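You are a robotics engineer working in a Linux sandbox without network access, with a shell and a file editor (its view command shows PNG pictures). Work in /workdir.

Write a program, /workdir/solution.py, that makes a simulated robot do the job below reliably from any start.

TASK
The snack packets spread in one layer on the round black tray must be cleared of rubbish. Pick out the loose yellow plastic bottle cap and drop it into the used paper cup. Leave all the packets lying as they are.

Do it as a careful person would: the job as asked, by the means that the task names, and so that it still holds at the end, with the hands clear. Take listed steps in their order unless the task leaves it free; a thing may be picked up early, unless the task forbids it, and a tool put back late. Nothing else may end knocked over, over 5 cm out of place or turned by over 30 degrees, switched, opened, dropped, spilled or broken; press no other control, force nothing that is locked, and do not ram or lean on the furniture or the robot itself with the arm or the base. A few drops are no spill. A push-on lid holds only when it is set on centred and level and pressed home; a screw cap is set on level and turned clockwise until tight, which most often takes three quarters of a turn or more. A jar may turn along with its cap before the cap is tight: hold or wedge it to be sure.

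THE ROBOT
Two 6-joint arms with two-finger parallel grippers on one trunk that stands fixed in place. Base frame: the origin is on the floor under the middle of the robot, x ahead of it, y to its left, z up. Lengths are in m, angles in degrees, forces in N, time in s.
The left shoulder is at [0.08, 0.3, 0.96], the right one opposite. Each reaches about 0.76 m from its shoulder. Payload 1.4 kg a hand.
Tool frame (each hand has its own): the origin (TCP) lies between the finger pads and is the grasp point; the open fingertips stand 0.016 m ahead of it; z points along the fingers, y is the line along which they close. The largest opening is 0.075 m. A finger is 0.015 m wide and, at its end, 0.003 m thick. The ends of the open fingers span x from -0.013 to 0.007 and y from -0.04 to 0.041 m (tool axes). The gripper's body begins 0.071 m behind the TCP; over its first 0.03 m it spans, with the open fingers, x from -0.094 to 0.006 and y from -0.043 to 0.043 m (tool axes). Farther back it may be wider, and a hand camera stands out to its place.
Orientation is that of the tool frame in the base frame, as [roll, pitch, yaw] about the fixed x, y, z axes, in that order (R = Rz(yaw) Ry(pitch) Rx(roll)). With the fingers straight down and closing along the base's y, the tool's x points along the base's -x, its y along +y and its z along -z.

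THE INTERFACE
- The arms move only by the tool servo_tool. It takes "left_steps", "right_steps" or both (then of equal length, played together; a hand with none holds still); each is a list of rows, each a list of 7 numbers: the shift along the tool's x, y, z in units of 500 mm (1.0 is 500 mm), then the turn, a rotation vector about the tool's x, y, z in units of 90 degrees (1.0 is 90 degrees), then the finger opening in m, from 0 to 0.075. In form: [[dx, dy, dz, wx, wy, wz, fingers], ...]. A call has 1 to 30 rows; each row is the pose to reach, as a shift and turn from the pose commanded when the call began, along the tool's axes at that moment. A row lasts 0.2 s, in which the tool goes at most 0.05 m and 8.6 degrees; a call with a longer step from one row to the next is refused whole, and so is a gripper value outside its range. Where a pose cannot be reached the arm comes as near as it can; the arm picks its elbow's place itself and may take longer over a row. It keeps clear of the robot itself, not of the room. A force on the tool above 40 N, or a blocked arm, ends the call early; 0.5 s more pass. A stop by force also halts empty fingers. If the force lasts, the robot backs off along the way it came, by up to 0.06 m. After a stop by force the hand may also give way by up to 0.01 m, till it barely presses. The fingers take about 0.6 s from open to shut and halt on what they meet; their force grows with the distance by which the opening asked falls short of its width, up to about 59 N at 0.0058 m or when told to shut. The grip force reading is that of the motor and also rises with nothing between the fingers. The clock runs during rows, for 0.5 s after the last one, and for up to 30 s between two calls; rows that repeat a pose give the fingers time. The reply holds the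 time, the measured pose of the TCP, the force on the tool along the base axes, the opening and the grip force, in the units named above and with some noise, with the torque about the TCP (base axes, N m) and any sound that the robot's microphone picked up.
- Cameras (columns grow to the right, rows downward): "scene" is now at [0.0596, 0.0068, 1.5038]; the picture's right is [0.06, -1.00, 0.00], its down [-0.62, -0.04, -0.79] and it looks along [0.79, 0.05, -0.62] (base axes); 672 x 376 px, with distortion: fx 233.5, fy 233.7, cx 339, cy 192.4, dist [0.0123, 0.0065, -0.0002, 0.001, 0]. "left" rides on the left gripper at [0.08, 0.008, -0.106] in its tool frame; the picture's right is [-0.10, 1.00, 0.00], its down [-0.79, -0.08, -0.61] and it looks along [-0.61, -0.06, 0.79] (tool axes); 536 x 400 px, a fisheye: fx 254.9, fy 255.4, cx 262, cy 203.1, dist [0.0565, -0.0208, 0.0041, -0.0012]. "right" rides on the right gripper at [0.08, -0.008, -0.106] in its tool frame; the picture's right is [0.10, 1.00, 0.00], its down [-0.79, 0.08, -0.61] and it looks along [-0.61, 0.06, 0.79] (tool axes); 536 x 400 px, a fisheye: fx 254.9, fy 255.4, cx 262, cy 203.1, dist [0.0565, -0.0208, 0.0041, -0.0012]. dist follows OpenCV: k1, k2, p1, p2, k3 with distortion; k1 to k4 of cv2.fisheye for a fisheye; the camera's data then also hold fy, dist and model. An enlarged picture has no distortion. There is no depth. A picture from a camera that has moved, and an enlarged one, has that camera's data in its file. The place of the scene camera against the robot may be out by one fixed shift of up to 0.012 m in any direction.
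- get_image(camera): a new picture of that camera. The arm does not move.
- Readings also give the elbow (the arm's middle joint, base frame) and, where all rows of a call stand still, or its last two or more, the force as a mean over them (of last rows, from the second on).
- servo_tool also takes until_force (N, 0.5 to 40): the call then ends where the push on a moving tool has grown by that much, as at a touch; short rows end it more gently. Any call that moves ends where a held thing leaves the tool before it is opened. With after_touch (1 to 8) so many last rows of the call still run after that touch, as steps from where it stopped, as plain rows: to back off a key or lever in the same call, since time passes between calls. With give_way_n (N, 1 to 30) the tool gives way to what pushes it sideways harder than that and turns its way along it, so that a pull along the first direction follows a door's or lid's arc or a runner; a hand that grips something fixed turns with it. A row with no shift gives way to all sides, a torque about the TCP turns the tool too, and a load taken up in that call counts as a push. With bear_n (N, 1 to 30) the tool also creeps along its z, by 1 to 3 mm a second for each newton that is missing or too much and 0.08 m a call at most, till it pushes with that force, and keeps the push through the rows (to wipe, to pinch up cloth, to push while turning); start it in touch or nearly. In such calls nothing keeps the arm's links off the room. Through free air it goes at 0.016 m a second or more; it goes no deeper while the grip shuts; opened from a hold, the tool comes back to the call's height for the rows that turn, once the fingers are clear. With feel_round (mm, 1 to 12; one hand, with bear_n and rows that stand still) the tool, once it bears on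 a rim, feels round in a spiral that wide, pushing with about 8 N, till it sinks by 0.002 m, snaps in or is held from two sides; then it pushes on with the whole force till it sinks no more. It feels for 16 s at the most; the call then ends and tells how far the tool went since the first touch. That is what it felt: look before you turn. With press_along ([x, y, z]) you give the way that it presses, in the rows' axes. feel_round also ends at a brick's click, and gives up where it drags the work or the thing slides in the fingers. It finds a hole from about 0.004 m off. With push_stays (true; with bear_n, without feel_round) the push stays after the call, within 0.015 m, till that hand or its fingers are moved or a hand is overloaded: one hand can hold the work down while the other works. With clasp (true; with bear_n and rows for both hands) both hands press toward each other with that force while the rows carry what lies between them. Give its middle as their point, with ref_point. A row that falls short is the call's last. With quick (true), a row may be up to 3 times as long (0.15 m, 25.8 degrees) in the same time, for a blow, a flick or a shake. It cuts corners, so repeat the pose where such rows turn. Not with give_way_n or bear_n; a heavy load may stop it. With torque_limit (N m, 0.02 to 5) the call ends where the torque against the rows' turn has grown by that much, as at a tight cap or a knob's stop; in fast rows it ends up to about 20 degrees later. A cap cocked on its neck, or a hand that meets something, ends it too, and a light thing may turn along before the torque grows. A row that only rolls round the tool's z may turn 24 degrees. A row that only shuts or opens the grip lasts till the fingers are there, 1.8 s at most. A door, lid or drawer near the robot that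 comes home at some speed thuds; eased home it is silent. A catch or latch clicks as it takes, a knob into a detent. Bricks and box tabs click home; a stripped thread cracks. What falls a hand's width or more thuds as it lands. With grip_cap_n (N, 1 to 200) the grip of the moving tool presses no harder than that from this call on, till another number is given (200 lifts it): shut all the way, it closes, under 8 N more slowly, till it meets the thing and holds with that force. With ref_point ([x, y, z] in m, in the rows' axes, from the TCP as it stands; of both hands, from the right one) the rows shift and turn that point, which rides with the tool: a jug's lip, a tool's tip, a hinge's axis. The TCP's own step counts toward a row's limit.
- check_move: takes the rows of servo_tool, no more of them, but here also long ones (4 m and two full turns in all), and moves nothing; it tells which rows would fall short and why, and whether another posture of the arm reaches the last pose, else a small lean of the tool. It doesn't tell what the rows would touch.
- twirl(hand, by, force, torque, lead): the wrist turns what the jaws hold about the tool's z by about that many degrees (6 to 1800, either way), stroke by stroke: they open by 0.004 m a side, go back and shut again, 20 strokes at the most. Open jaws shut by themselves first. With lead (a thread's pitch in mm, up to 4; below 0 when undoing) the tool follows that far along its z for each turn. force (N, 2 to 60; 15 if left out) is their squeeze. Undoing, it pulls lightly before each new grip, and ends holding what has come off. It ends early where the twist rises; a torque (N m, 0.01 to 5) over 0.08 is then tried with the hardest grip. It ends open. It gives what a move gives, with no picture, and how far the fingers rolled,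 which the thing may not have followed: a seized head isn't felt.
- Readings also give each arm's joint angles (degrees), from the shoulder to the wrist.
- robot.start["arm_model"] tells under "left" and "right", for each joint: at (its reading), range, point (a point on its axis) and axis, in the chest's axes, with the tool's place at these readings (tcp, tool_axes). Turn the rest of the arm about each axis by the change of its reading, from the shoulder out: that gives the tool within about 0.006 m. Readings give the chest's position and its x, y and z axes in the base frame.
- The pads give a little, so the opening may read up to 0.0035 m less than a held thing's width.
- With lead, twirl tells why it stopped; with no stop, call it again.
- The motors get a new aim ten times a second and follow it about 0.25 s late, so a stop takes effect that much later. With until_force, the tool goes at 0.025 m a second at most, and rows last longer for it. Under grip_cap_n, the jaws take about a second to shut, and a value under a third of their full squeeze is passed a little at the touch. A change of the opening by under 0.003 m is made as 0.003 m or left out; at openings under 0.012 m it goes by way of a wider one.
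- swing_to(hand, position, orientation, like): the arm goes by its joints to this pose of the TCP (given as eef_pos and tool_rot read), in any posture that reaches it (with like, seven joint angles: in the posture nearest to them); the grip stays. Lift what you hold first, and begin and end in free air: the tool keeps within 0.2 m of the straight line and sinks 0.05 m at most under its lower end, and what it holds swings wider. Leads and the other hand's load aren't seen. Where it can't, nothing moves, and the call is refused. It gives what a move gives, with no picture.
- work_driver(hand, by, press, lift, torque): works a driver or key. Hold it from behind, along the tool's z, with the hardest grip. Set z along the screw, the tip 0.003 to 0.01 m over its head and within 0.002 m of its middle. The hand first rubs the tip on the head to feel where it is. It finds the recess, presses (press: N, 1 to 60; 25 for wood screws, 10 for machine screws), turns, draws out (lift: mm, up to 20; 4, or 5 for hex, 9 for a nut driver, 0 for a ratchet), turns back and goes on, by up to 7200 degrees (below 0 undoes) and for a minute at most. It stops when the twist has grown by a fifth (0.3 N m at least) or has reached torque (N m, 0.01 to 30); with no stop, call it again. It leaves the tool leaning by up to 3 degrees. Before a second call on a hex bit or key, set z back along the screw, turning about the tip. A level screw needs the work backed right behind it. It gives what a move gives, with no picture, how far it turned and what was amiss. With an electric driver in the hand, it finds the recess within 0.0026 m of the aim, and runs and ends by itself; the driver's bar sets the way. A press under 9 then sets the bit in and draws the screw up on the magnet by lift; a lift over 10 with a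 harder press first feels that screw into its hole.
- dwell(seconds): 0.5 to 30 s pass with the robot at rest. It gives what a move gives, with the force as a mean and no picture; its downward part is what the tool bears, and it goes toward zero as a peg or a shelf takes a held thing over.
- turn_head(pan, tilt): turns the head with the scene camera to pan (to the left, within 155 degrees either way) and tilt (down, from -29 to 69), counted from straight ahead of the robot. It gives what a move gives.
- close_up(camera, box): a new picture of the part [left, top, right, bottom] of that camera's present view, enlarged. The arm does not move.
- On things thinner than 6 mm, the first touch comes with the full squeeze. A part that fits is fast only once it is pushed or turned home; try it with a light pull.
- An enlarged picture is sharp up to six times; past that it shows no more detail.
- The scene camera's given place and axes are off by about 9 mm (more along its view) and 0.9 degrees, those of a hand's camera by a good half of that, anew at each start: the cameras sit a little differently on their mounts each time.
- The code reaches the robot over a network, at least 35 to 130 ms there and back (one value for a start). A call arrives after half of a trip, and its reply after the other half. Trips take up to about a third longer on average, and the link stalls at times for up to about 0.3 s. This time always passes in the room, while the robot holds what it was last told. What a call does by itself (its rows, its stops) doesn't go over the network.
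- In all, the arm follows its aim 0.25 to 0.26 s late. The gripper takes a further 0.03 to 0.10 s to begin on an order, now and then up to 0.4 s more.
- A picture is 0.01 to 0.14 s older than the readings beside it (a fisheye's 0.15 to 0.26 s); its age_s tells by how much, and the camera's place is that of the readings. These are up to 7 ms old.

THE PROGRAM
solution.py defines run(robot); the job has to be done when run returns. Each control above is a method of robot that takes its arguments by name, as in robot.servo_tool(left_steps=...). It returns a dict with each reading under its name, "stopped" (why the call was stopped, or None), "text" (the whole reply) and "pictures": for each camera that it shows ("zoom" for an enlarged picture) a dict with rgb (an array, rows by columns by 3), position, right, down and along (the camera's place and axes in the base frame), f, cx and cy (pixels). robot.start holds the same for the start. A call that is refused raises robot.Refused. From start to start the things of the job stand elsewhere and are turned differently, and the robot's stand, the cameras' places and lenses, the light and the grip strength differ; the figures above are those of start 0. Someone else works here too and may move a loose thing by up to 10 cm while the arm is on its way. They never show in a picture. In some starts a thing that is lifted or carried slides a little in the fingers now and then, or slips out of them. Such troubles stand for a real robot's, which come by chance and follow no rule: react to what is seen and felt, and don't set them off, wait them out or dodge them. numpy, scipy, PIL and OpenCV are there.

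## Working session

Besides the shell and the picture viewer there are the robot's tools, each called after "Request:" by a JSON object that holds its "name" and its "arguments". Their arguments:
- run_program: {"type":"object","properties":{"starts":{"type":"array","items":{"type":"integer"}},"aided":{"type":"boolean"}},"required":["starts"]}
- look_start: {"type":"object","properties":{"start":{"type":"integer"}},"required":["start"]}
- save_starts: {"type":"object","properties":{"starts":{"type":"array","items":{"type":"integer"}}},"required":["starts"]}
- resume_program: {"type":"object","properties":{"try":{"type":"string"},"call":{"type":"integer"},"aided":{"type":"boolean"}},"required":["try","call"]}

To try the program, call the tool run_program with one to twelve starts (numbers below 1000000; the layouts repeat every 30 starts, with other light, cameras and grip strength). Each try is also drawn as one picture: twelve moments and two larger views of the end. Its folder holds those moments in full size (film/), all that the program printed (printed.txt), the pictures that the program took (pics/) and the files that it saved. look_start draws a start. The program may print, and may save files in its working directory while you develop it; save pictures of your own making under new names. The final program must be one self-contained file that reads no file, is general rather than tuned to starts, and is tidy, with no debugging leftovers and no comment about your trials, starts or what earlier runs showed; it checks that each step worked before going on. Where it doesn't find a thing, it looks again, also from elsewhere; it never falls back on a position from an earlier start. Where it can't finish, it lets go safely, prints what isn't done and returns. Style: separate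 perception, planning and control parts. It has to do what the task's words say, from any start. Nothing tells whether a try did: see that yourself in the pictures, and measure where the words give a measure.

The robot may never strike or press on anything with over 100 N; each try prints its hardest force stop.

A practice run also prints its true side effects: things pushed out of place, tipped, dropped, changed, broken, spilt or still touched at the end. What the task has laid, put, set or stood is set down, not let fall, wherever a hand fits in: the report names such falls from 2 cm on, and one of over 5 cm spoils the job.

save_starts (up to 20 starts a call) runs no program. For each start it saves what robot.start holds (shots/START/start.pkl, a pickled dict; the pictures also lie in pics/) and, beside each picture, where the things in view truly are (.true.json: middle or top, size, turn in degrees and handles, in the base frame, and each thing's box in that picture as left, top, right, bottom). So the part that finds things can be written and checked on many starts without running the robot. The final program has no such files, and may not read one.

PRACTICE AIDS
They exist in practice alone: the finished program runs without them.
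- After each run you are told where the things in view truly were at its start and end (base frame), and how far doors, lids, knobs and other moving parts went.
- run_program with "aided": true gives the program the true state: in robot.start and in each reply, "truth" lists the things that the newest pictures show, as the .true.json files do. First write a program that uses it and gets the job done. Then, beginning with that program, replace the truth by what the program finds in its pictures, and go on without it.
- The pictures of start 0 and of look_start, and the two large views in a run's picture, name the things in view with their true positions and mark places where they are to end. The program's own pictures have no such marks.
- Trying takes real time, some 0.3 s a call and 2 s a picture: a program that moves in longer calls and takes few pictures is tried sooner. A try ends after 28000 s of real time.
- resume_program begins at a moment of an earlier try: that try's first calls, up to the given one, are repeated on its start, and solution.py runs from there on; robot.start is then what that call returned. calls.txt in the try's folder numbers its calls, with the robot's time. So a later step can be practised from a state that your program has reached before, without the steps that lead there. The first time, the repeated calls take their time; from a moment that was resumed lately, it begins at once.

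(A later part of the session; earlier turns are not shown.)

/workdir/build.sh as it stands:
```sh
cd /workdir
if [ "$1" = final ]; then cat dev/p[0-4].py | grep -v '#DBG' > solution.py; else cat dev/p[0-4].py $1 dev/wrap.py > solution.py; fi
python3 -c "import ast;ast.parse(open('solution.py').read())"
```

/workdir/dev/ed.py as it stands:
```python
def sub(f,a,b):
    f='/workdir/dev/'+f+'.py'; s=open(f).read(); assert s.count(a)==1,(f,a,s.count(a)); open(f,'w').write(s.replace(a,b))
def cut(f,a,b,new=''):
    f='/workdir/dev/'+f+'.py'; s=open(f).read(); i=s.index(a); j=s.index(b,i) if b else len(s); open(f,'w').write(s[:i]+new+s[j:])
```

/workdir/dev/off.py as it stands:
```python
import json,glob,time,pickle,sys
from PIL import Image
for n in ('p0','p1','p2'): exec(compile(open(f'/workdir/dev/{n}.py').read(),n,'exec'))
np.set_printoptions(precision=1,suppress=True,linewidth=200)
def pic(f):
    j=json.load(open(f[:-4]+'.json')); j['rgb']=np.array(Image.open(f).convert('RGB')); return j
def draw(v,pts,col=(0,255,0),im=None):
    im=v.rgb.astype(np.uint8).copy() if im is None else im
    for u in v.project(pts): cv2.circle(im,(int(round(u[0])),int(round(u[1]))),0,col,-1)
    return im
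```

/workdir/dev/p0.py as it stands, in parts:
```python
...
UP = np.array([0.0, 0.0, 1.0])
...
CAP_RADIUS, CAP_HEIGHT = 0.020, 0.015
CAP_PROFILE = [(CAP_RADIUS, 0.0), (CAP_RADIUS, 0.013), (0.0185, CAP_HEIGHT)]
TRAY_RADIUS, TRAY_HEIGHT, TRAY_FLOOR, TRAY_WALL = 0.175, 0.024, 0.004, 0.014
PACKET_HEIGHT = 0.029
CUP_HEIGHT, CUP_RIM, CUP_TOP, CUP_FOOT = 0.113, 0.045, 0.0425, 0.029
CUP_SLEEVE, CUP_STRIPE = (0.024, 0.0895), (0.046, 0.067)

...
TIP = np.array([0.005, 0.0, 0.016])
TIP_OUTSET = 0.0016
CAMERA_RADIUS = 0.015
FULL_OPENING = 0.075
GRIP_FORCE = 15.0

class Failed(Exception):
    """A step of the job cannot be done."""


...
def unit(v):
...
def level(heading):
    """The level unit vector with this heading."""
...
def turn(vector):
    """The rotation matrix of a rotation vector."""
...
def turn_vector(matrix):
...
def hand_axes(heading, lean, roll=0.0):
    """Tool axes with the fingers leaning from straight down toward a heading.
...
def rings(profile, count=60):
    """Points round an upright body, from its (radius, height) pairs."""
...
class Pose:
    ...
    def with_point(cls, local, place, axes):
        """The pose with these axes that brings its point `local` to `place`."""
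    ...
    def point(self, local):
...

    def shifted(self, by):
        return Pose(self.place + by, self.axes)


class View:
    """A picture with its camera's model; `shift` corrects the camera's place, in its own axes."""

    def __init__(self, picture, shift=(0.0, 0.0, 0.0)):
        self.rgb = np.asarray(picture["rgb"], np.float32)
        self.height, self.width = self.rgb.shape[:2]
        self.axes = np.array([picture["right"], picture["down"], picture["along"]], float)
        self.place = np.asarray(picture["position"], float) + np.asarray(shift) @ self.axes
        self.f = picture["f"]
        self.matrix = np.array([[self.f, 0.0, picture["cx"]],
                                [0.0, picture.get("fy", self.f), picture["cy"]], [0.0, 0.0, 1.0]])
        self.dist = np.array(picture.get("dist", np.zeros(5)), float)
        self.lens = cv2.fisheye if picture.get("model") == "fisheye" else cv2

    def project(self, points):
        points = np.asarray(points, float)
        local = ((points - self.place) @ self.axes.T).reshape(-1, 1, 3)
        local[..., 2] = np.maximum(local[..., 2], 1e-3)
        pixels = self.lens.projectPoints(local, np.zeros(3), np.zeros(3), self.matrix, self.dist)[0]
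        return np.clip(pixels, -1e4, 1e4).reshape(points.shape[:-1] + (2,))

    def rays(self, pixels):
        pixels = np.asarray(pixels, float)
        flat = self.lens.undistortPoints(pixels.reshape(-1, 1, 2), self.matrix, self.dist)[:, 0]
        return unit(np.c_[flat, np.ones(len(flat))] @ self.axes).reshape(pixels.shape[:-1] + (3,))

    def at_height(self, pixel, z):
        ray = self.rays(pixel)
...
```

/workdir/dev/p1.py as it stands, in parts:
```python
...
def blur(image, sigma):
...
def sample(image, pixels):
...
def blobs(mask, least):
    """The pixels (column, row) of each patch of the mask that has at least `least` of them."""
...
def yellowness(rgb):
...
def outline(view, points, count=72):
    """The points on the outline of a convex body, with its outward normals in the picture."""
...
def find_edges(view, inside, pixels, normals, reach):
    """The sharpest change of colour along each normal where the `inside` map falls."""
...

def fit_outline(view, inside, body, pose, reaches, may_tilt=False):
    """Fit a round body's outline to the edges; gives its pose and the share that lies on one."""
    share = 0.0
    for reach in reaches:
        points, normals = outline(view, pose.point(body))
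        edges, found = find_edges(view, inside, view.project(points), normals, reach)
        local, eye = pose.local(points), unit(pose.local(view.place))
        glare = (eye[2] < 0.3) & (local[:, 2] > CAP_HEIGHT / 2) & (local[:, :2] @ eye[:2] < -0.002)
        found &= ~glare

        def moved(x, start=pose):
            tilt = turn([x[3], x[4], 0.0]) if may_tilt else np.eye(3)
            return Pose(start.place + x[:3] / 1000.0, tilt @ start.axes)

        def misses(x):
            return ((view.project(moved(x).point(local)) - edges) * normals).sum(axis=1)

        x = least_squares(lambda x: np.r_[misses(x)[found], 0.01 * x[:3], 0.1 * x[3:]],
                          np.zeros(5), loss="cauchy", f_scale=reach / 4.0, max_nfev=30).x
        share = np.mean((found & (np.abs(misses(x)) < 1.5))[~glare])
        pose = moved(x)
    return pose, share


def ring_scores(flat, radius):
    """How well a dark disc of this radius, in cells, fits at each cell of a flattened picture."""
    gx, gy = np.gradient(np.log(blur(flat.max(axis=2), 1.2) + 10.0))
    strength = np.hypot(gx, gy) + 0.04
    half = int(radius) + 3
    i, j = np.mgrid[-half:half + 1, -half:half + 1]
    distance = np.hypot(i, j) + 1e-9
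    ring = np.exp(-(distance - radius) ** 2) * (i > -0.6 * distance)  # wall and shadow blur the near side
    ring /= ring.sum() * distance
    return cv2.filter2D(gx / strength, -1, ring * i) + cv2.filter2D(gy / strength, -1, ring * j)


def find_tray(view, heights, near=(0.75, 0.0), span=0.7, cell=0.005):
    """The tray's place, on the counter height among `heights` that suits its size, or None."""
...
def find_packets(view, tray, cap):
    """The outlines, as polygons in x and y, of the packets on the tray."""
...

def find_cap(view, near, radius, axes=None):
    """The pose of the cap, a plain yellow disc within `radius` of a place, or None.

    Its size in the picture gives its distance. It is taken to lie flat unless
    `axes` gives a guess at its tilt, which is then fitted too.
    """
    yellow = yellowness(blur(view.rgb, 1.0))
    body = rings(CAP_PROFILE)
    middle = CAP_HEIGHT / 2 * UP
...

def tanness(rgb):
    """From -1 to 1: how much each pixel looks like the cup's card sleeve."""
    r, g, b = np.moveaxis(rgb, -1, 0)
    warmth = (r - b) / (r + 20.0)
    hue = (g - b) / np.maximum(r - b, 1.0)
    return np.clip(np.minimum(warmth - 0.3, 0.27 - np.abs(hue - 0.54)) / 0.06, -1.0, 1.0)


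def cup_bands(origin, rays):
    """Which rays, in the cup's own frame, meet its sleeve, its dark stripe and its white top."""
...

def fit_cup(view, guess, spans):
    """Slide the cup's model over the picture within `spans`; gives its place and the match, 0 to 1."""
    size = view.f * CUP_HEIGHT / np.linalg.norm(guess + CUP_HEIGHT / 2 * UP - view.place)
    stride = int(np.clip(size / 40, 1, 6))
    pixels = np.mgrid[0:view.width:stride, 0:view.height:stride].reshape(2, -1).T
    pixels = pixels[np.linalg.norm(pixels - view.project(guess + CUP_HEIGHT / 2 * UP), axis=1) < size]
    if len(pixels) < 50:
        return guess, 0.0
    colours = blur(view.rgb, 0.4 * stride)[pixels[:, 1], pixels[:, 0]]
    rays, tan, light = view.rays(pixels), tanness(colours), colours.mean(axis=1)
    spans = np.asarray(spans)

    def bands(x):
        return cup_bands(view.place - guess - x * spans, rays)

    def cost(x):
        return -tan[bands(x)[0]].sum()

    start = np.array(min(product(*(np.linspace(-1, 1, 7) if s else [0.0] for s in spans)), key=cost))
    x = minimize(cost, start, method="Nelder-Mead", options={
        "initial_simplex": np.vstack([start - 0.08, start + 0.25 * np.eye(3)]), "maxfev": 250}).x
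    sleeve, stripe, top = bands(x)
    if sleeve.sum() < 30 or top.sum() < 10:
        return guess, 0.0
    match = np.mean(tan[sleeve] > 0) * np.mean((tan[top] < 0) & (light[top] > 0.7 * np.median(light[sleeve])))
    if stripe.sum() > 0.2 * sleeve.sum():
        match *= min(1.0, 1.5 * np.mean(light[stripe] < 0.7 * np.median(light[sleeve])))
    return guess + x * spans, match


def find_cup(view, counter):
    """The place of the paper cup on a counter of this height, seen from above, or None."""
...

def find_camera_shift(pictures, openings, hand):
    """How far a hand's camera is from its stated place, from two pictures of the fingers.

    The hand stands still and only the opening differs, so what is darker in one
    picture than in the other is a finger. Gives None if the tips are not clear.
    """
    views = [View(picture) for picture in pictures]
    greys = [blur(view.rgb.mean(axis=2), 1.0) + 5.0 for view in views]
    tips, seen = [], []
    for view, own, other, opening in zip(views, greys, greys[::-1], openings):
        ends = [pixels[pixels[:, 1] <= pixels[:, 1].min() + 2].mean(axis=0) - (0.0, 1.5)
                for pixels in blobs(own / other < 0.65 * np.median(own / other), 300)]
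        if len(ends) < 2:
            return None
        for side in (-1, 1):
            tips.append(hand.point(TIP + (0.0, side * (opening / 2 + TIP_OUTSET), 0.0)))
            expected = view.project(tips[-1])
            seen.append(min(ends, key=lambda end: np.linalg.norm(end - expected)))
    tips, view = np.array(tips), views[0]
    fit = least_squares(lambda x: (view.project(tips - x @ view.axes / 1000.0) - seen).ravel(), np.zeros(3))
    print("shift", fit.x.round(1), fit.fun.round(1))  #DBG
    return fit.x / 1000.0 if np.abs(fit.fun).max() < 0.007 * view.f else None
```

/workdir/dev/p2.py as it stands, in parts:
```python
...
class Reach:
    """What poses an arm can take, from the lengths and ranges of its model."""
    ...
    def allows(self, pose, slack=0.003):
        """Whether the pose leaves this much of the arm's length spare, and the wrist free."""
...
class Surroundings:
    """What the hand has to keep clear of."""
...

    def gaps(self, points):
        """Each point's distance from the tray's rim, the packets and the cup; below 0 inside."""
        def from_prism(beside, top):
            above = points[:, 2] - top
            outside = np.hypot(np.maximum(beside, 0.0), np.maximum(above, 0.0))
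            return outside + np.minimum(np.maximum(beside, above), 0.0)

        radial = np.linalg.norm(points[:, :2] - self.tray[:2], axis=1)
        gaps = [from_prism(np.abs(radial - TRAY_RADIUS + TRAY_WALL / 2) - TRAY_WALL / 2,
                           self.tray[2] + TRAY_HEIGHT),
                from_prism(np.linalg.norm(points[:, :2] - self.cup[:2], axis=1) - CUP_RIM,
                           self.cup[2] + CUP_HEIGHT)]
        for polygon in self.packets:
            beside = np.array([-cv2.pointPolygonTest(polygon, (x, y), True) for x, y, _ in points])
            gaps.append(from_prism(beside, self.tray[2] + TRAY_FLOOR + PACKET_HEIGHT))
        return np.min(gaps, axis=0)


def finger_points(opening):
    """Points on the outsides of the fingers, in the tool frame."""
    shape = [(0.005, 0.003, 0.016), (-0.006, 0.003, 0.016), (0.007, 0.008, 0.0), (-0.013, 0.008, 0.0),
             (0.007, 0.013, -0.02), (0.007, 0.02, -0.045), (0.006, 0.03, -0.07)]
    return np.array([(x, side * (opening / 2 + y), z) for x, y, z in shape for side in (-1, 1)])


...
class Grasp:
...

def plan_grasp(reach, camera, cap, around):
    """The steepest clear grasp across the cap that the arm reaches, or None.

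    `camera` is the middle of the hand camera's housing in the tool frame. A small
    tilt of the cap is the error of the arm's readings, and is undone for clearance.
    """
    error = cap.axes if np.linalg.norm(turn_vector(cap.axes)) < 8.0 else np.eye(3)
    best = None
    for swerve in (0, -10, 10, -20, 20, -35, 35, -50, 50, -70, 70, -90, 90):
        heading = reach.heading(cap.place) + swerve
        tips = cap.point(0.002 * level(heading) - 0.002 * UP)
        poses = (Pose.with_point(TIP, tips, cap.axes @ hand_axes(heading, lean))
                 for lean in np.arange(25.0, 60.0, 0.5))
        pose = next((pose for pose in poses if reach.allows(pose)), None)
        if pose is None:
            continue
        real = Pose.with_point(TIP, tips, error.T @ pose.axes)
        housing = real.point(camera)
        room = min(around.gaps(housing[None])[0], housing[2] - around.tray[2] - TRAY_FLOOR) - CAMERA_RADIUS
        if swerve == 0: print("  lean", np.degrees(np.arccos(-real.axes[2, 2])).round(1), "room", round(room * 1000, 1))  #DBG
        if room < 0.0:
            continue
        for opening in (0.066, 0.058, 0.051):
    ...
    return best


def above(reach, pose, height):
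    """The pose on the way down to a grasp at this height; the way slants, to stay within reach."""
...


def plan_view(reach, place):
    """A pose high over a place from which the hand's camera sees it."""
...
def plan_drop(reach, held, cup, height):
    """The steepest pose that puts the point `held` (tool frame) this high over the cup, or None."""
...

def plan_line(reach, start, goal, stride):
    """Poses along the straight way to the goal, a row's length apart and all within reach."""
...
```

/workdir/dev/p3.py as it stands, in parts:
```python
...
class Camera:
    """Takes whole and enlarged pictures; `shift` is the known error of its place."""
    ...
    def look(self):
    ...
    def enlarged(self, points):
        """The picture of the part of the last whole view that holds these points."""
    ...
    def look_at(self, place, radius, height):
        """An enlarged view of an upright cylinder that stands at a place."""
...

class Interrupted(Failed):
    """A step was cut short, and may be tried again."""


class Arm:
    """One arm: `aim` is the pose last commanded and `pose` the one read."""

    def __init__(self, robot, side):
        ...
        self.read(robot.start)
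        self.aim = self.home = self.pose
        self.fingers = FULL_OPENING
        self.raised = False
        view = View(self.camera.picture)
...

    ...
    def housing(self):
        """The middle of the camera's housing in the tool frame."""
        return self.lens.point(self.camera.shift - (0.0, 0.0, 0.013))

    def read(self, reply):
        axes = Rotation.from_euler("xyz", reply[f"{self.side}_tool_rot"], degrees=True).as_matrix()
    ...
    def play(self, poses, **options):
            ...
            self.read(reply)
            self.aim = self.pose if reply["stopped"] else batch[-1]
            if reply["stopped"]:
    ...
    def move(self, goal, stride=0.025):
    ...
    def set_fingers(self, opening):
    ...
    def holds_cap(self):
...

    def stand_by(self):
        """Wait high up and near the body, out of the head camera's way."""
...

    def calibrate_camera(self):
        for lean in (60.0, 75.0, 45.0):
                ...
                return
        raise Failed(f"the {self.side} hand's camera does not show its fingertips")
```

View /workdir/pics/m.png

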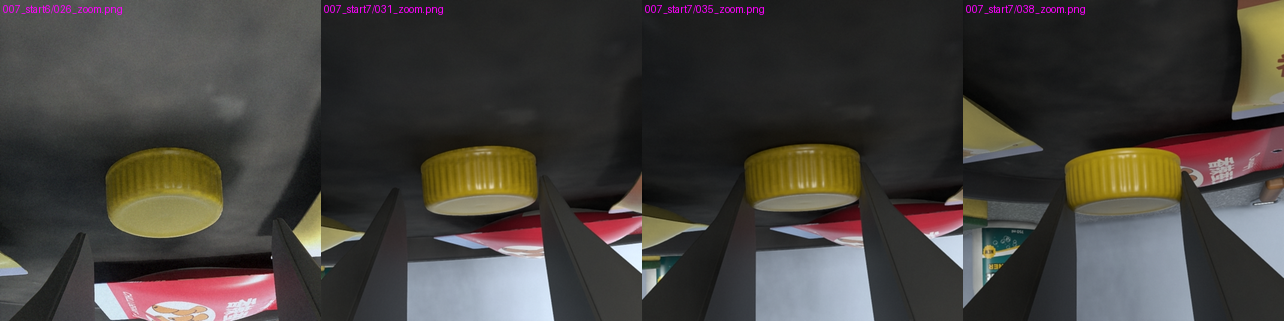

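```bash
cd /workdir; python3 - <<'E'
exec(open('dev/ed.py').read())
sub('p0','CAMERA_RADIUS = 0.015\n','')
sub('p0','''    """A step of the job cannot be done."""
''','''    """The job cannot be finished."""


class Interrupted(Exception):
    """A step did not work, and may be tried again."""
''')
cut('p3','class Interrupted','class Arm')
cut('p1','def fit_outline','def ring_scores','''def fit_cap(view, yellow, pose, reach, may_tilt):
    """Fit the cap's outline to the edges of the yellow; gives its pose and the share that fits."""
    eye = unit(pose.local(view.place))
    for reach in (reach, reach // 2 + 2, 3):
        points, normals = outline(view, pose.point(rings(CAP_PROFILE)))
        edges, found = find_edges(view, yellow, view.project(points), normals, reach)
        local = pose.local(points)
        far_top = (local[:, 2] > CAP_HEIGHT / 2) & (local[:, :2] @ eye[:2] < -0.002)
        used = ~far_top | (eye[2] > GLARE_SINE)

        def moved(x):
            tilt = turn([x[3], x[4], 0.0]) if may_tilt and eye[2] > GLARE_SINE else np.eye(3)
            return Pose(pose.place + x[:3] / 1000.0, tilt @ pose.axes)

        def misses(x):
            return ((view.project(moved(x).point(local)) - edges) * normals).sum(axis=1)[used & found]

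        x = least_squares(lambda x: np.r_[misses(x), 0.01 * x[:3], 0.1 * x[3:]],
                          np.zeros(5), loss="cauchy", f_scale=reach / 4.0, max_nfev=30).x
        share = np.sum(np.abs(misses(x)) < 1.5) / used.sum()
        pose = moved(x)
    return pose, share


''')
cut('p1','def find_cap','def tanness','''def cap_tint(view, yellow, pose):
    """How yellow the wall of a supposed cap is; 0 if print shows on its top."""
    eye = unit(pose.local(view.place))
    wall = rings([(CAP_RADIUS, CAP_HEIGHT / 2)])
    wall = wall[wall[:, :2] @ unit(eye[:2]) > CAP_RADIUS / 2]
    top = rings([(part * CAP_RADIUS, CAP_HEIGHT) for part in (0.25, 0.5, 0.75)])
    if eye[2] > 0.5 and np.percentile(sample(yellow, view.project(pose.point(top))), 15) < 0.12:
        return 0.0
    return np.median(sample(yellow, view.project(pose.point(wall))))


def find_cap(view, near, radius, may_tilt=False):
    """The pose of the cap, a deep yellow disc within `radius` of the pose `near`, or None.

    Its size in the picture gives its distance.
    """
    yellow = yellowness(blur(view.rgb, 1.0))
    distance = np.linalg.norm(near.place - view.place)
    least = 0.5 * (view.f * CAP_RADIUS / (distance + radius)) ** 2
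    best, cap = 0.0, None
    for threshold in (0.22, 0.32, 0.42, 0.5, 0.57, 0.64):
        for pixels in blobs(yellow > threshold, least):
            hull = cv2.convexHull(pixels.astype(np.float32))
            sight = view.rays(pixels.mean(axis=0))
            width = np.ptp(view.rays(hull[:, 0]) @ unit(np.cross(sight, near.axes[:, 2])))
            middle = view.place + sight * 2.0 * CAP_RADIUS / width
            if (len(pixels) < 0.6 * cv2.contourArea(hull)
                    or np.linalg.norm(middle - near.place) > radius + 0.15 * distance):
                continue
            pose, share = fit_cap(view, yellow, Pose.with_point(CAP_MIDDLE, middle, near.axes),
                                  int(np.clip(0.12 * width * view.f, 3, 20)), may_tilt)
            tint = cap_tint(view, yellow, pose)
            score = share + tint - 0.003 * np.linalg.norm(turn_vector(pose.axes @ near.axes.T))
            if share > 0.55 and tint > 0.33 and score > best and np.linalg.norm(pose.place - near.place) < radius:
                best, cap = score, pose
                cap.dbg = (round(share, 2), round(float(tint), 2))  #DBG
    return cap


''')
sub('p0','TRAY_RADIUS, TRAY_HEIGHT,','CAP_MIDDLE = CAP_HEIGHT / 2 * UP\nGLARE_SINE = 0.33  # seen from a lower angle than this, the cap\'s top glares white\nTRAY_RADIUS, TRAY_HEIGHT,')
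sub('p1','def fit_cup(view, guess, spans):','def fit_cup(view, guess, spans, axes=np.eye(3)):')
sub('p1','view.rays(pixels), tanness(colours)','view.rays(pixels) @ axes, tanness(colours)')
sub('p1','cup_bands(view.place - guess - x * spans, rays)','cup_bands((view.place - guess - CUP_MOUTH - x * spans) @ axes + CUP_MOUTH, rays)')
sub('p0','CUP_SLEEVE, CUP_STRIPE','CUP_MOUTH = CUP_HEIGHT * UP\nCUP_SLEEVE, CUP_STRIPE')
sub('p1','def find_camera_shift','''def shows_cap_in_cup(view, cup):
    """Whether a view down into the cup shows a good part of the cap."""
    sight = cup + CAP_HEIGHT * UP - view.place
    area = np.pi * (view.f * CAP_RADIUS / np.linalg.norm(sight)) ** 2
    return any(view.rays(pixels.mean(axis=0)) @ unit(sight) > np.cos(np.radians(14.0))
               for pixels in blobs(yellowness(blur(view.rgb, 1.0)) > 0.42, 0.2 * area))


def find_camera_shift''')
cut('p2','    def gaps','def finger_points','''    def shifted(self, by):
        return Surroundings(self.tray + by, [np.float32(p + by[:2]) for p in self.packets], self.cup + by)

    def floor(self, place):
        """The height of the tray's floor or of the counter at a place."""
        return self.tray[2] + TRAY_FLOOR * (np.linalg.norm((place - self.tray)[..., :2], axis=-1) < TRAY_RADIUS)

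    def gaps(self, points):
        """Each point's distance from the tray's rim, the packets and the cup; below 0 inside."""
        def from_prism(beside, top):
            over = points[:, 2] - top
            outside = np.hypot(np.maximum(beside, 0.0), np.maximum(over, 0.0))
            return outside + np.minimum(np.maximum(beside, over), 0.0)

        radial = np.linalg.norm(points[:, :2] - self.tray[:2], axis=1)
        gaps = [from_prism(np.abs(radial - TRAY_RADIUS + TRAY_WALL / 2) - TRAY_WALL / 2,
                           self.tray[2] + TRAY_HEIGHT),
                from_prism(np.linalg.norm(points[:, :2] - self.cup[:2], axis=1) - CUP_RIM,
                           self.cup[2] + CUP_HEIGHT)]
        for polygon in self.packets:
            beside = np.array([-cv2.pointPolygonTest(polygon, (x, y), True) for x, y, _ in points])
            bulge = np.interp(-beside, (0.0, 0.025), (0.6, 1.0))
            gaps.append(from_prism(beside, self.tray[2] + TRAY_FLOOR + bulge * PACKET_HEIGHT))
        return np.min(gaps, axis=0)

    def room(self, points):
        """The least distance of the points from anything, the floor under them included."""
        return min(self.gaps(points).min(), (points[:, 2] - self.floor(points)).min())


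''')
cut('p2','def plan_grasp','def above','''def reading_error(cap):
    """A small tilt of the cap, as a hand sees it, is the error of that arm's readings."""
    return cap.axes if np.linalg.norm(turn_vector(cap.axes)) < 9.0 else np.eye(3)


def plan_grasp(reach, housing, cap, around):
    """The best grasp across the cap, as steep as the arm's reach allows, or None.

    `housing` holds points on the hand camera's housing, which sinks as the hand leans.
    """
    error = reading_error(cap)
    best = None
    for swerve in (0, -10, 10, -20, 20, -35, 35, -50, 50, -70, 70, -90, 90):
        heading = reach.heading(cap.place) + swerve
        poses = (Pose.with_point(TIP, cap.place, cap.axes @ hand_axes(heading, lean))
                 for lean in np.arange(25.0, 60.0, 0.25))
        lowest = next((pose for pose in poses if reach.allows(pose, 0.0015)), None)
        if lowest is None:
            continue
        for lift, opening in product((0.0, 0.003, 0.006), (0.066, 0.058, 0.052)):
            real = Pose.with_point(TIP, cap.place + lift * UP, error.T @ lowest.axes)
            room = around.room(real.point(housing))
            gap = around.gaps(real.point(finger_points(opening))).min()
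            merit = 2.0 * min(gap, 0.004) + 0.7 * min(room, 0.01) + 0.3 * opening - lift - 1e-4 * abs(swerve)
            if room > -0.002 and (best is None or merit > best.merit):
                best = Grasp(lowest.shifted(lift * UP), opening, merit)
                best.dbg = (swerve, np.degrees(np.arccos(-real.axes[2, 2])).round(1), lift, opening, round(room * 1000, 1), round(gap * 1000, 1))  #DBG
    print("  grasp", best and best.dbg)  #DBG
    return best


''')
sub('p2','def plan_line','''def plan_inspection(reach, lens, cup):
    """A pose, well above the rim, from which the hand's camera sees the cup's bottom, or None."""
    heading = reach.heading(cup)
    best, plan = np.inf, None
    for swerve, lean, roll in product((0, -20, 20), range(10, 71, 10), (0, -90, 90, -110, 110, -125, 125)):
        axes = hand_axes(heading + swerve, lean, roll)
        for back, height in product((0.0, 0.03, 0.06), (0.22, 0.26, 0.3)):
            eye = cup + height * UP - back * level(heading)
            pose = Pose.with_point(lens.place, eye, axes)
            right, down, _ = unit(lens.local(pose.local(cup)))
            cost = back / height + abs(right) + abs(down + 0.3) + abs(swerve) / 100.0
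            if (cost < best and abs(right) < 0.55 and -0.55 < down < -0.15 and reach.allows(pose, 0.005)
                    and pose.point(finger_points(FULL_OPENING))[:, 2].min() > cup[2] + CUP_HEIGHT + 0.05):
                best, plan = cost, pose
                pose.dbg = (swerve, lean, roll, back, height, right, down)  #DBG
    return plan


def plan_line''')
cut('p3','        """The middle of the camera','    def read','''        """Points on the side of the camera's housing that faces away from the hand (tool frame)."""
        face = np.array(list(product((-0.013, 0.0, 0.013), [-0.013], np.linspace(-0.028, -0.002, 5))))
        return self.lens.point(self.camera.shift + face)

''')
sub('p3','self.aim = self.home = self.pose','self.aim = self.pose')
cut('p3','    def stand_by','    def calibrate_camera','''    def rise(self, z):
        """Go up and a little back until the hand is at least this high."""
        if self.aim.place[2] < z:
            self.move(above(self.reach, self.aim, z - self.aim.place[2]), 0.015)

    def stand_by(self):
        """Wait high up and near the body, out of the head camera's way."""
        rest = Pose(self.reach.base + (0.38, 0.0, 0.17), hand_axes(0.0, 60.0))
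        self.move(rest, 0.035)
        self.swing(rest)

    def unfold(self):
        """Before its first use, lift the hand over the counter's edge and set its camera true."""
        if not self.unfolded:
            self.move(self.aim.shifted(0.1 * UP), 0.04)
            self.stand_by()
            self.unfolded = True
            self.calibrate_camera()

''')
sub('p3','self.raised = False','self.unfolded = False')
sub('p3','''        raise Failed(f"the {self.side} hand's camera does not show its fingertips")
''','''        raise Failed(f"the {self.side} hand's camera does not show its fingertips")

    def see_cap(self, near, radius, may_tilt=False):
        """The cap's pose by this hand's camera, found in the whole view and measured enlarged."""
        near = find_cap(self.camera.look(), near, radius, may_tilt) or near
        cap = find_cap(self.camera.look_at(near.place, 0.05, CAP_HEIGHT), near, 0.05, may_tilt)
        print("cap", *([None] if cap is None else (cap.place.round(4), turn_vector(cap.axes).round(1), (cap.local(self.pose.point(TIP)) * 1000).round(1), cap.dbg)))  #DBG
        return cap
''')
E
cat > dev/p4.py <<'E'
# ------------------------------------------------------------------- the job

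class Job:
    def __init__(self, robot):
        self.robot = robot
        self.head = Camera(robot, "scene")
        self.arms = [Arm(robot, side) for side in ("left", "right")]
        self.arm = None  # the arm at work
        self.around = None
        self.picked_at = None  # the hand's pose where it took the cap
        self.error = np.eye(3)  # the tilt error of the working arm's readings there

    def do(self):
        self.survey()
        for _ in range(ATTEMPTS):
            try:
                if not self.holding():
                    self.pick_cap()
                self.drop_cap()
                self.withdraw()
                self.check_cup()
                return
            except Interrupted as why:
                print(f"Trying again: {why}.")
                self.withdraw()
        raise Failed("too many attempts went wrong")

    def holding(self):
        return self.arm is not None and self.arm.holds_cap()

    def head_views(self):
        """Whole views from the head: straight at the counter first, then around it."""
        for pan, tilt in ((0, 42), (25, 42), (-25, 42), (0, 28), (0, 56)):
            self.robot.turn_head(pan=pan, tilt=tilt)
            yield self.head.look()

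    def survey(self):
        """Find the tray, the packets on it and the cup."""
        for whole in self.head_views():
            tray = find_tray(whole, np.arange(0.7, 1.1, 0.008))
            if tray is None:
                continue
            view = self.head.look_at(tray, TRAY_RADIUS + 0.03, TRAY_HEIGHT)
            cap = find_cap(view, Pose(tray, np.eye(3)), TRAY_RADIUS + 0.05)
            if cap is None:
                continue
            tray = find_tray(view, [cap.place[2] - TRAY_FLOOR], tray, 0.26, 0.002)
            if tray is None:
                continue
            cup = find_cup(self.head.look_at(tray, 0.55, 0.0), tray[2])
            if cup is not None:
                self.around = Surroundings(tray, find_packets(view, tray, cap.place), cup)
                print("scene", tray, cap.place, cup, len(self.around.packets), cap.dbg)  #DBG
                return
        raise Failed("the tray, the cap and the cup are not all to be seen")

    def spot_cap(self, near):
        """The cap's place by the head camera, if it lies within a hand's length or so of `near`."""
        view = self.head.look_at(near, 0.2, CAP_HEIGHT)
        near = Pose(near, np.eye(3))
        cap = find_cap(view, near, 0.3) or find_cap(view, near, 0.3, may_tilt=True)
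        if cap is None:
            return None
        floor = self.around.floor(cap.place)
        print("spot", cap.place, floor, cap.dbg)  #DBG
        return view.at_height(view.project(cap.place), floor) if cap.place[2] < floor + 0.012 else cap.place

    def locate_cap(self):
        tray, cup = self.around.tray, self.around.cup
        for _ in self.head_views():
            for near in (tray, cup, 2.0 * tray - cup, 2.0 * cup - tray):
                place = self.spot_cap(near)
                if place is not None:
                    return place
        raise Failed("the cap is nowhere to be seen")

    def locate_cup(self):
        for _ in self.head_views():
            for radius in (0.2, 0.5):
                cup = find_cup(self.head.look_at(self.around.cup, radius, CUP_HEIGHT), self.around.tray[2])
                if cup is not None:
                    self.around.cup = cup
                    print("head cup", cup)  #DBG
                    return cup
        raise Failed("the cup is nowhere to be seen")

    def hover_over_cap(self):
        """Bring the nearer hand over the cap, and make the head camera agree with that hand's."""
        place = self.locate_cap()
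        arm = self.arm = min(self.arms, key=lambda arm: np.linalg.norm(place - arm.reach.base))
        arm.unfold()
        arm.fingers = FULL_OPENING
        arm.move(plan_view(arm.reach, place))
        cap = arm.see_cap(Pose(place, np.eye(3)), 0.16, may_tilt=True)
        if cap is None:
            raise Interrupted("the hand's camera does not show the cap")
        place = self.spot_cap(cap.place)
        if place is None:
            arm.stand_by()
            place = self.locate_cap()
            arm.move(plan_view(arm.reach, cap.place))
        offset = cap.place - place
        print("bias", offset * 1000, "tray", self.around.tray - place)  #DBG
        if np.linalg.norm(offset) > 0.08:
            raise Interrupted("the cameras disagree about the cap's place")
        self.head.shift += View(self.head.picture).axes @ offset
        self.around = self.around.shifted(offset)
        return cap

    def pick_cap(self):
        cap = self.hover_over_cap()
        arm = self.arm
        for height in (0.06, 0.025):
            grasp = plan_grasp(arm.reach, arm.housing, cap, self.around)
            if grasp is None:
                raise Failed("the cap is out of reach")
            arm.move(above(arm.reach, grasp.pose, height), 0.015)
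            arm.set_fingers(grasp.opening + 0.005 * (height > 0.03))
            seen = arm.see_cap(cap, 0.12, may_tilt=height > 0.03)
            if seen is None or np.linalg.norm(seen.place - cap.place) > 0.015:
                raise Interrupted("the cap is no longer where it was")
            cap = seen
        grasp = plan_grasp(arm.reach, arm.housing, cap, self.around) or grasp
        self.close_on(cap, grasp)
        self.picked_at, self.error = arm.pose, reading_error(cap)
        arm.rise(arm.pose.place[2] + 0.07)

    def close_on(self, cap, grasp):
        """Rest the fingertips on the floor either side of the cap, see that they are there, and shut."""
        arm = self.arm
        goal = grasp.pose.shifted(-0.002 * UP)
        for _ in range(3):
            arm.move(goal, 0.006)
            arm.set_fingers(0.048)
            cap = arm.see_cap(cap, 0.05)
            if cap is None:
                raise Interrupted("the cap is not between the fingers")
            miss = cap.place - arm.pose.point(TIP)
            if np.linalg.norm(miss[:2]) > 0.015:
                break
            if np.linalg.norm(miss[:2]) < 0.005 and miss[2] > -0.008:
                arm.set_fingers(0.0)
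                if arm.holds_cap():
                    return
                break
            goal = goal.shifted(0.8 * miss * (1.0, 1.0, 0.6))
            arm.fingers = grasp.opening
            arm.move(above(arm.reach, goal, 0.015))
        raise Interrupted("the fingers did not close on the cap")

    def measure_hold(self):
        """The middle of the held cap in the tool frame."""
        arm = self.arm
        axes = arm.pose.axes @ self.picked_at.axes.T @ self.error
        cap = arm.see_cap(Pose(arm.pose.point(TIP), axes), 0.04)
        if not arm.holds_cap():
            raise Interrupted("the cap has slipped out of the fingers")
        return 0.6 * TIP if cap is None else arm.pose.local(cap.point(CAP_MIDDLE))

    def see_cup(self, near):
        """The cup's place by the working hand's camera."""
        arm = self.arm
        swing = turn(UP * (arm.reach.heading(near) - arm.reach.heading(self.picked_at.place)))
        cup, match = fit_cup(arm.camera.look(), near, (0.035, 0.035, 0.025), swing @ self.error @ swing.T)
        print("cup", cup, round(match, 2))  #DBG
        return cup if match > 0.7 else None

    def drop_cap(self):
        arm = self.arm
        held = self.measure_hold()
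        cup = self.locate_cup()
        lead = np.zeros(3)
        for back, height in [(0.07, 0.045), (0.0, 0.04)] + [(0.0, 0.025)] * 5:
            pose = plan_drop(arm.reach, held, cup, height)
            if pose is None:
                raise Failed("the cup is out of reach")
            arm.move(pose.shifted(lead - back * level(arm.reach.heading(cup))))
            if back:
                held = self.measure_hold()
            cup = self.see_cup(cup)
            if cup is None:
                raise Interrupted("the cup is no longer where it was")
            miss = (cup - arm.pose.point(held)) * (1.0, 1.0, 0.0)
            print("miss", miss * 1000, arm.pose.point(held)[2] - cup[2] - CUP_HEIGHT)  #DBG
            if height < 0.03 and np.linalg.norm(miss) < 0.01 and arm.holds_cap():
                arm.set_fingers(0.06)
                return
            if not back:
                lead += 0.5 * (pose.place - arm.pose.place) * (1.0, 1.0, 0.0)
        raise Interrupted("the cap did not come to rest over the cup")

    def withdraw(self):
        """Take the working hand clear: a full one back over the tray, an empty one to its rest."""
        arm = self.arm
        if arm is None or not arm.unfolded:
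            return
        if self.holding():
            arm.rise(arm.aim.place[2] + 0.03)
            arm.move(above(arm.reach, self.picked_at, 0.1))
            arm.swing(arm.aim)
        else:
            if arm.fingers < 0.048:
                arm.set_fingers(0.052)
            arm.rise(max(arm.aim.place[2] + 0.04, self.around.tray[2] + 0.13))
            arm.stand_by()

    def check_cup(self):
        """Look down into the cup with a hand that reaches over it."""
        cup = self.locate_cup()
        for arm in sorted(self.arms, key=lambda arm: np.linalg.norm(cup - arm.reach.base)):
            pose = plan_inspection(arm.reach, arm.lens, cup)
            if pose is not None:
                print("inspect", pose.dbg, pose.place)  #DBG
                arm.unfold()
                arm.move(pose, 0.035)
                inside = shows_cap_in_cup(arm.camera.look(), cup)
                arm.stand_by()
                if inside:
                    return
        raise Interrupted("the cap is not to be seen in the cup")


def run(robot):
    job = Job(robot)
    try:
        job.do()
        print("The cap is in the cup.")
    except (Failed, robot.Refused) as why:
        print(f"The cap is not in the cup: {why}.")
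E
sed -i 's/^GRIP_FORCE = 15.0/GRIP_FORCE = 15.0\nATTEMPTS = 8/' dev/p0.py
cat > dev/t1.py <<'E'
exec(open('/workdir/dev/off.py').read())
st=pickle.load(open('shots/0/start.pkl','rb'))
for side in ('left','right'):
    K=Reach(st,side); v=View(st['pictures'][side]); P=Pose(np.array(st[side+'_eef_pos']),Rotation.from_euler('xyz',st[side+'_tool_rot'],degrees=True).as_matrix())
    lens=Pose(P.local(v.place),P.axes.T@v.axes.T)
    for cup in ([0.67,-0.15,0.91],[0.62,-0.2,0.91],[0.74,-0.13,0.91],[0.62,-0.08,0.91]):
        p=plan_inspection(K,lens,np.array(cup)); print(side,cup,p and (np.array(p.dbg).round(2).tolist(),p.place*1000))
for f in ['007_start6/pics/026','007_start7/pics/031','007_start7/pics/035','004_start0/pics/035','004_start0/pics/039']:
    c=find_cap(View(pic(f'runs/{f}_zoom.png')),Pose(np.array([0.68,0.15,0.92]),turn([-1,-4,0]) if 'start7' in f else turn([0,1.6,0])),0.1); print(c and (c.place*1000,c.dbg))
E
python3 dev/t1.py; sh build.sh
```

```text
left [0.67, -0.15, 0.91] None
left [0.62, -0.2, 0.91] None
left [0.74, -0.13, 0.91] None
left [0.62, -0.08, 0.91] None
right [0.67, -0.15, 0.91] None
right [0.62, -0.2, 0.91] ([0.0, 50.0, 125.0, 0.06, 0.3, -0.54, -0.24], array([ 629.4, -270.3, 1111.9]))
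right [0.74, -0.13, 0.91] None
right [0.62, -0.08, 0.91] None
(array([632.6, 151.3, 915.7]), (np.float64(0.99), 0.59))
(array([704.7, 154.7, 933.7]), (np.float64(0.98), 0.61))
(array([701.9, 151.1, 935.1]), (np.float64(0.94), 0.61))
(array([688.7, 150.5, 916.5]), (np.float64(0.96), 0.52))
(array([689.2, 150.3, 916.2]), (np.float64(0.82), 0.53))
```

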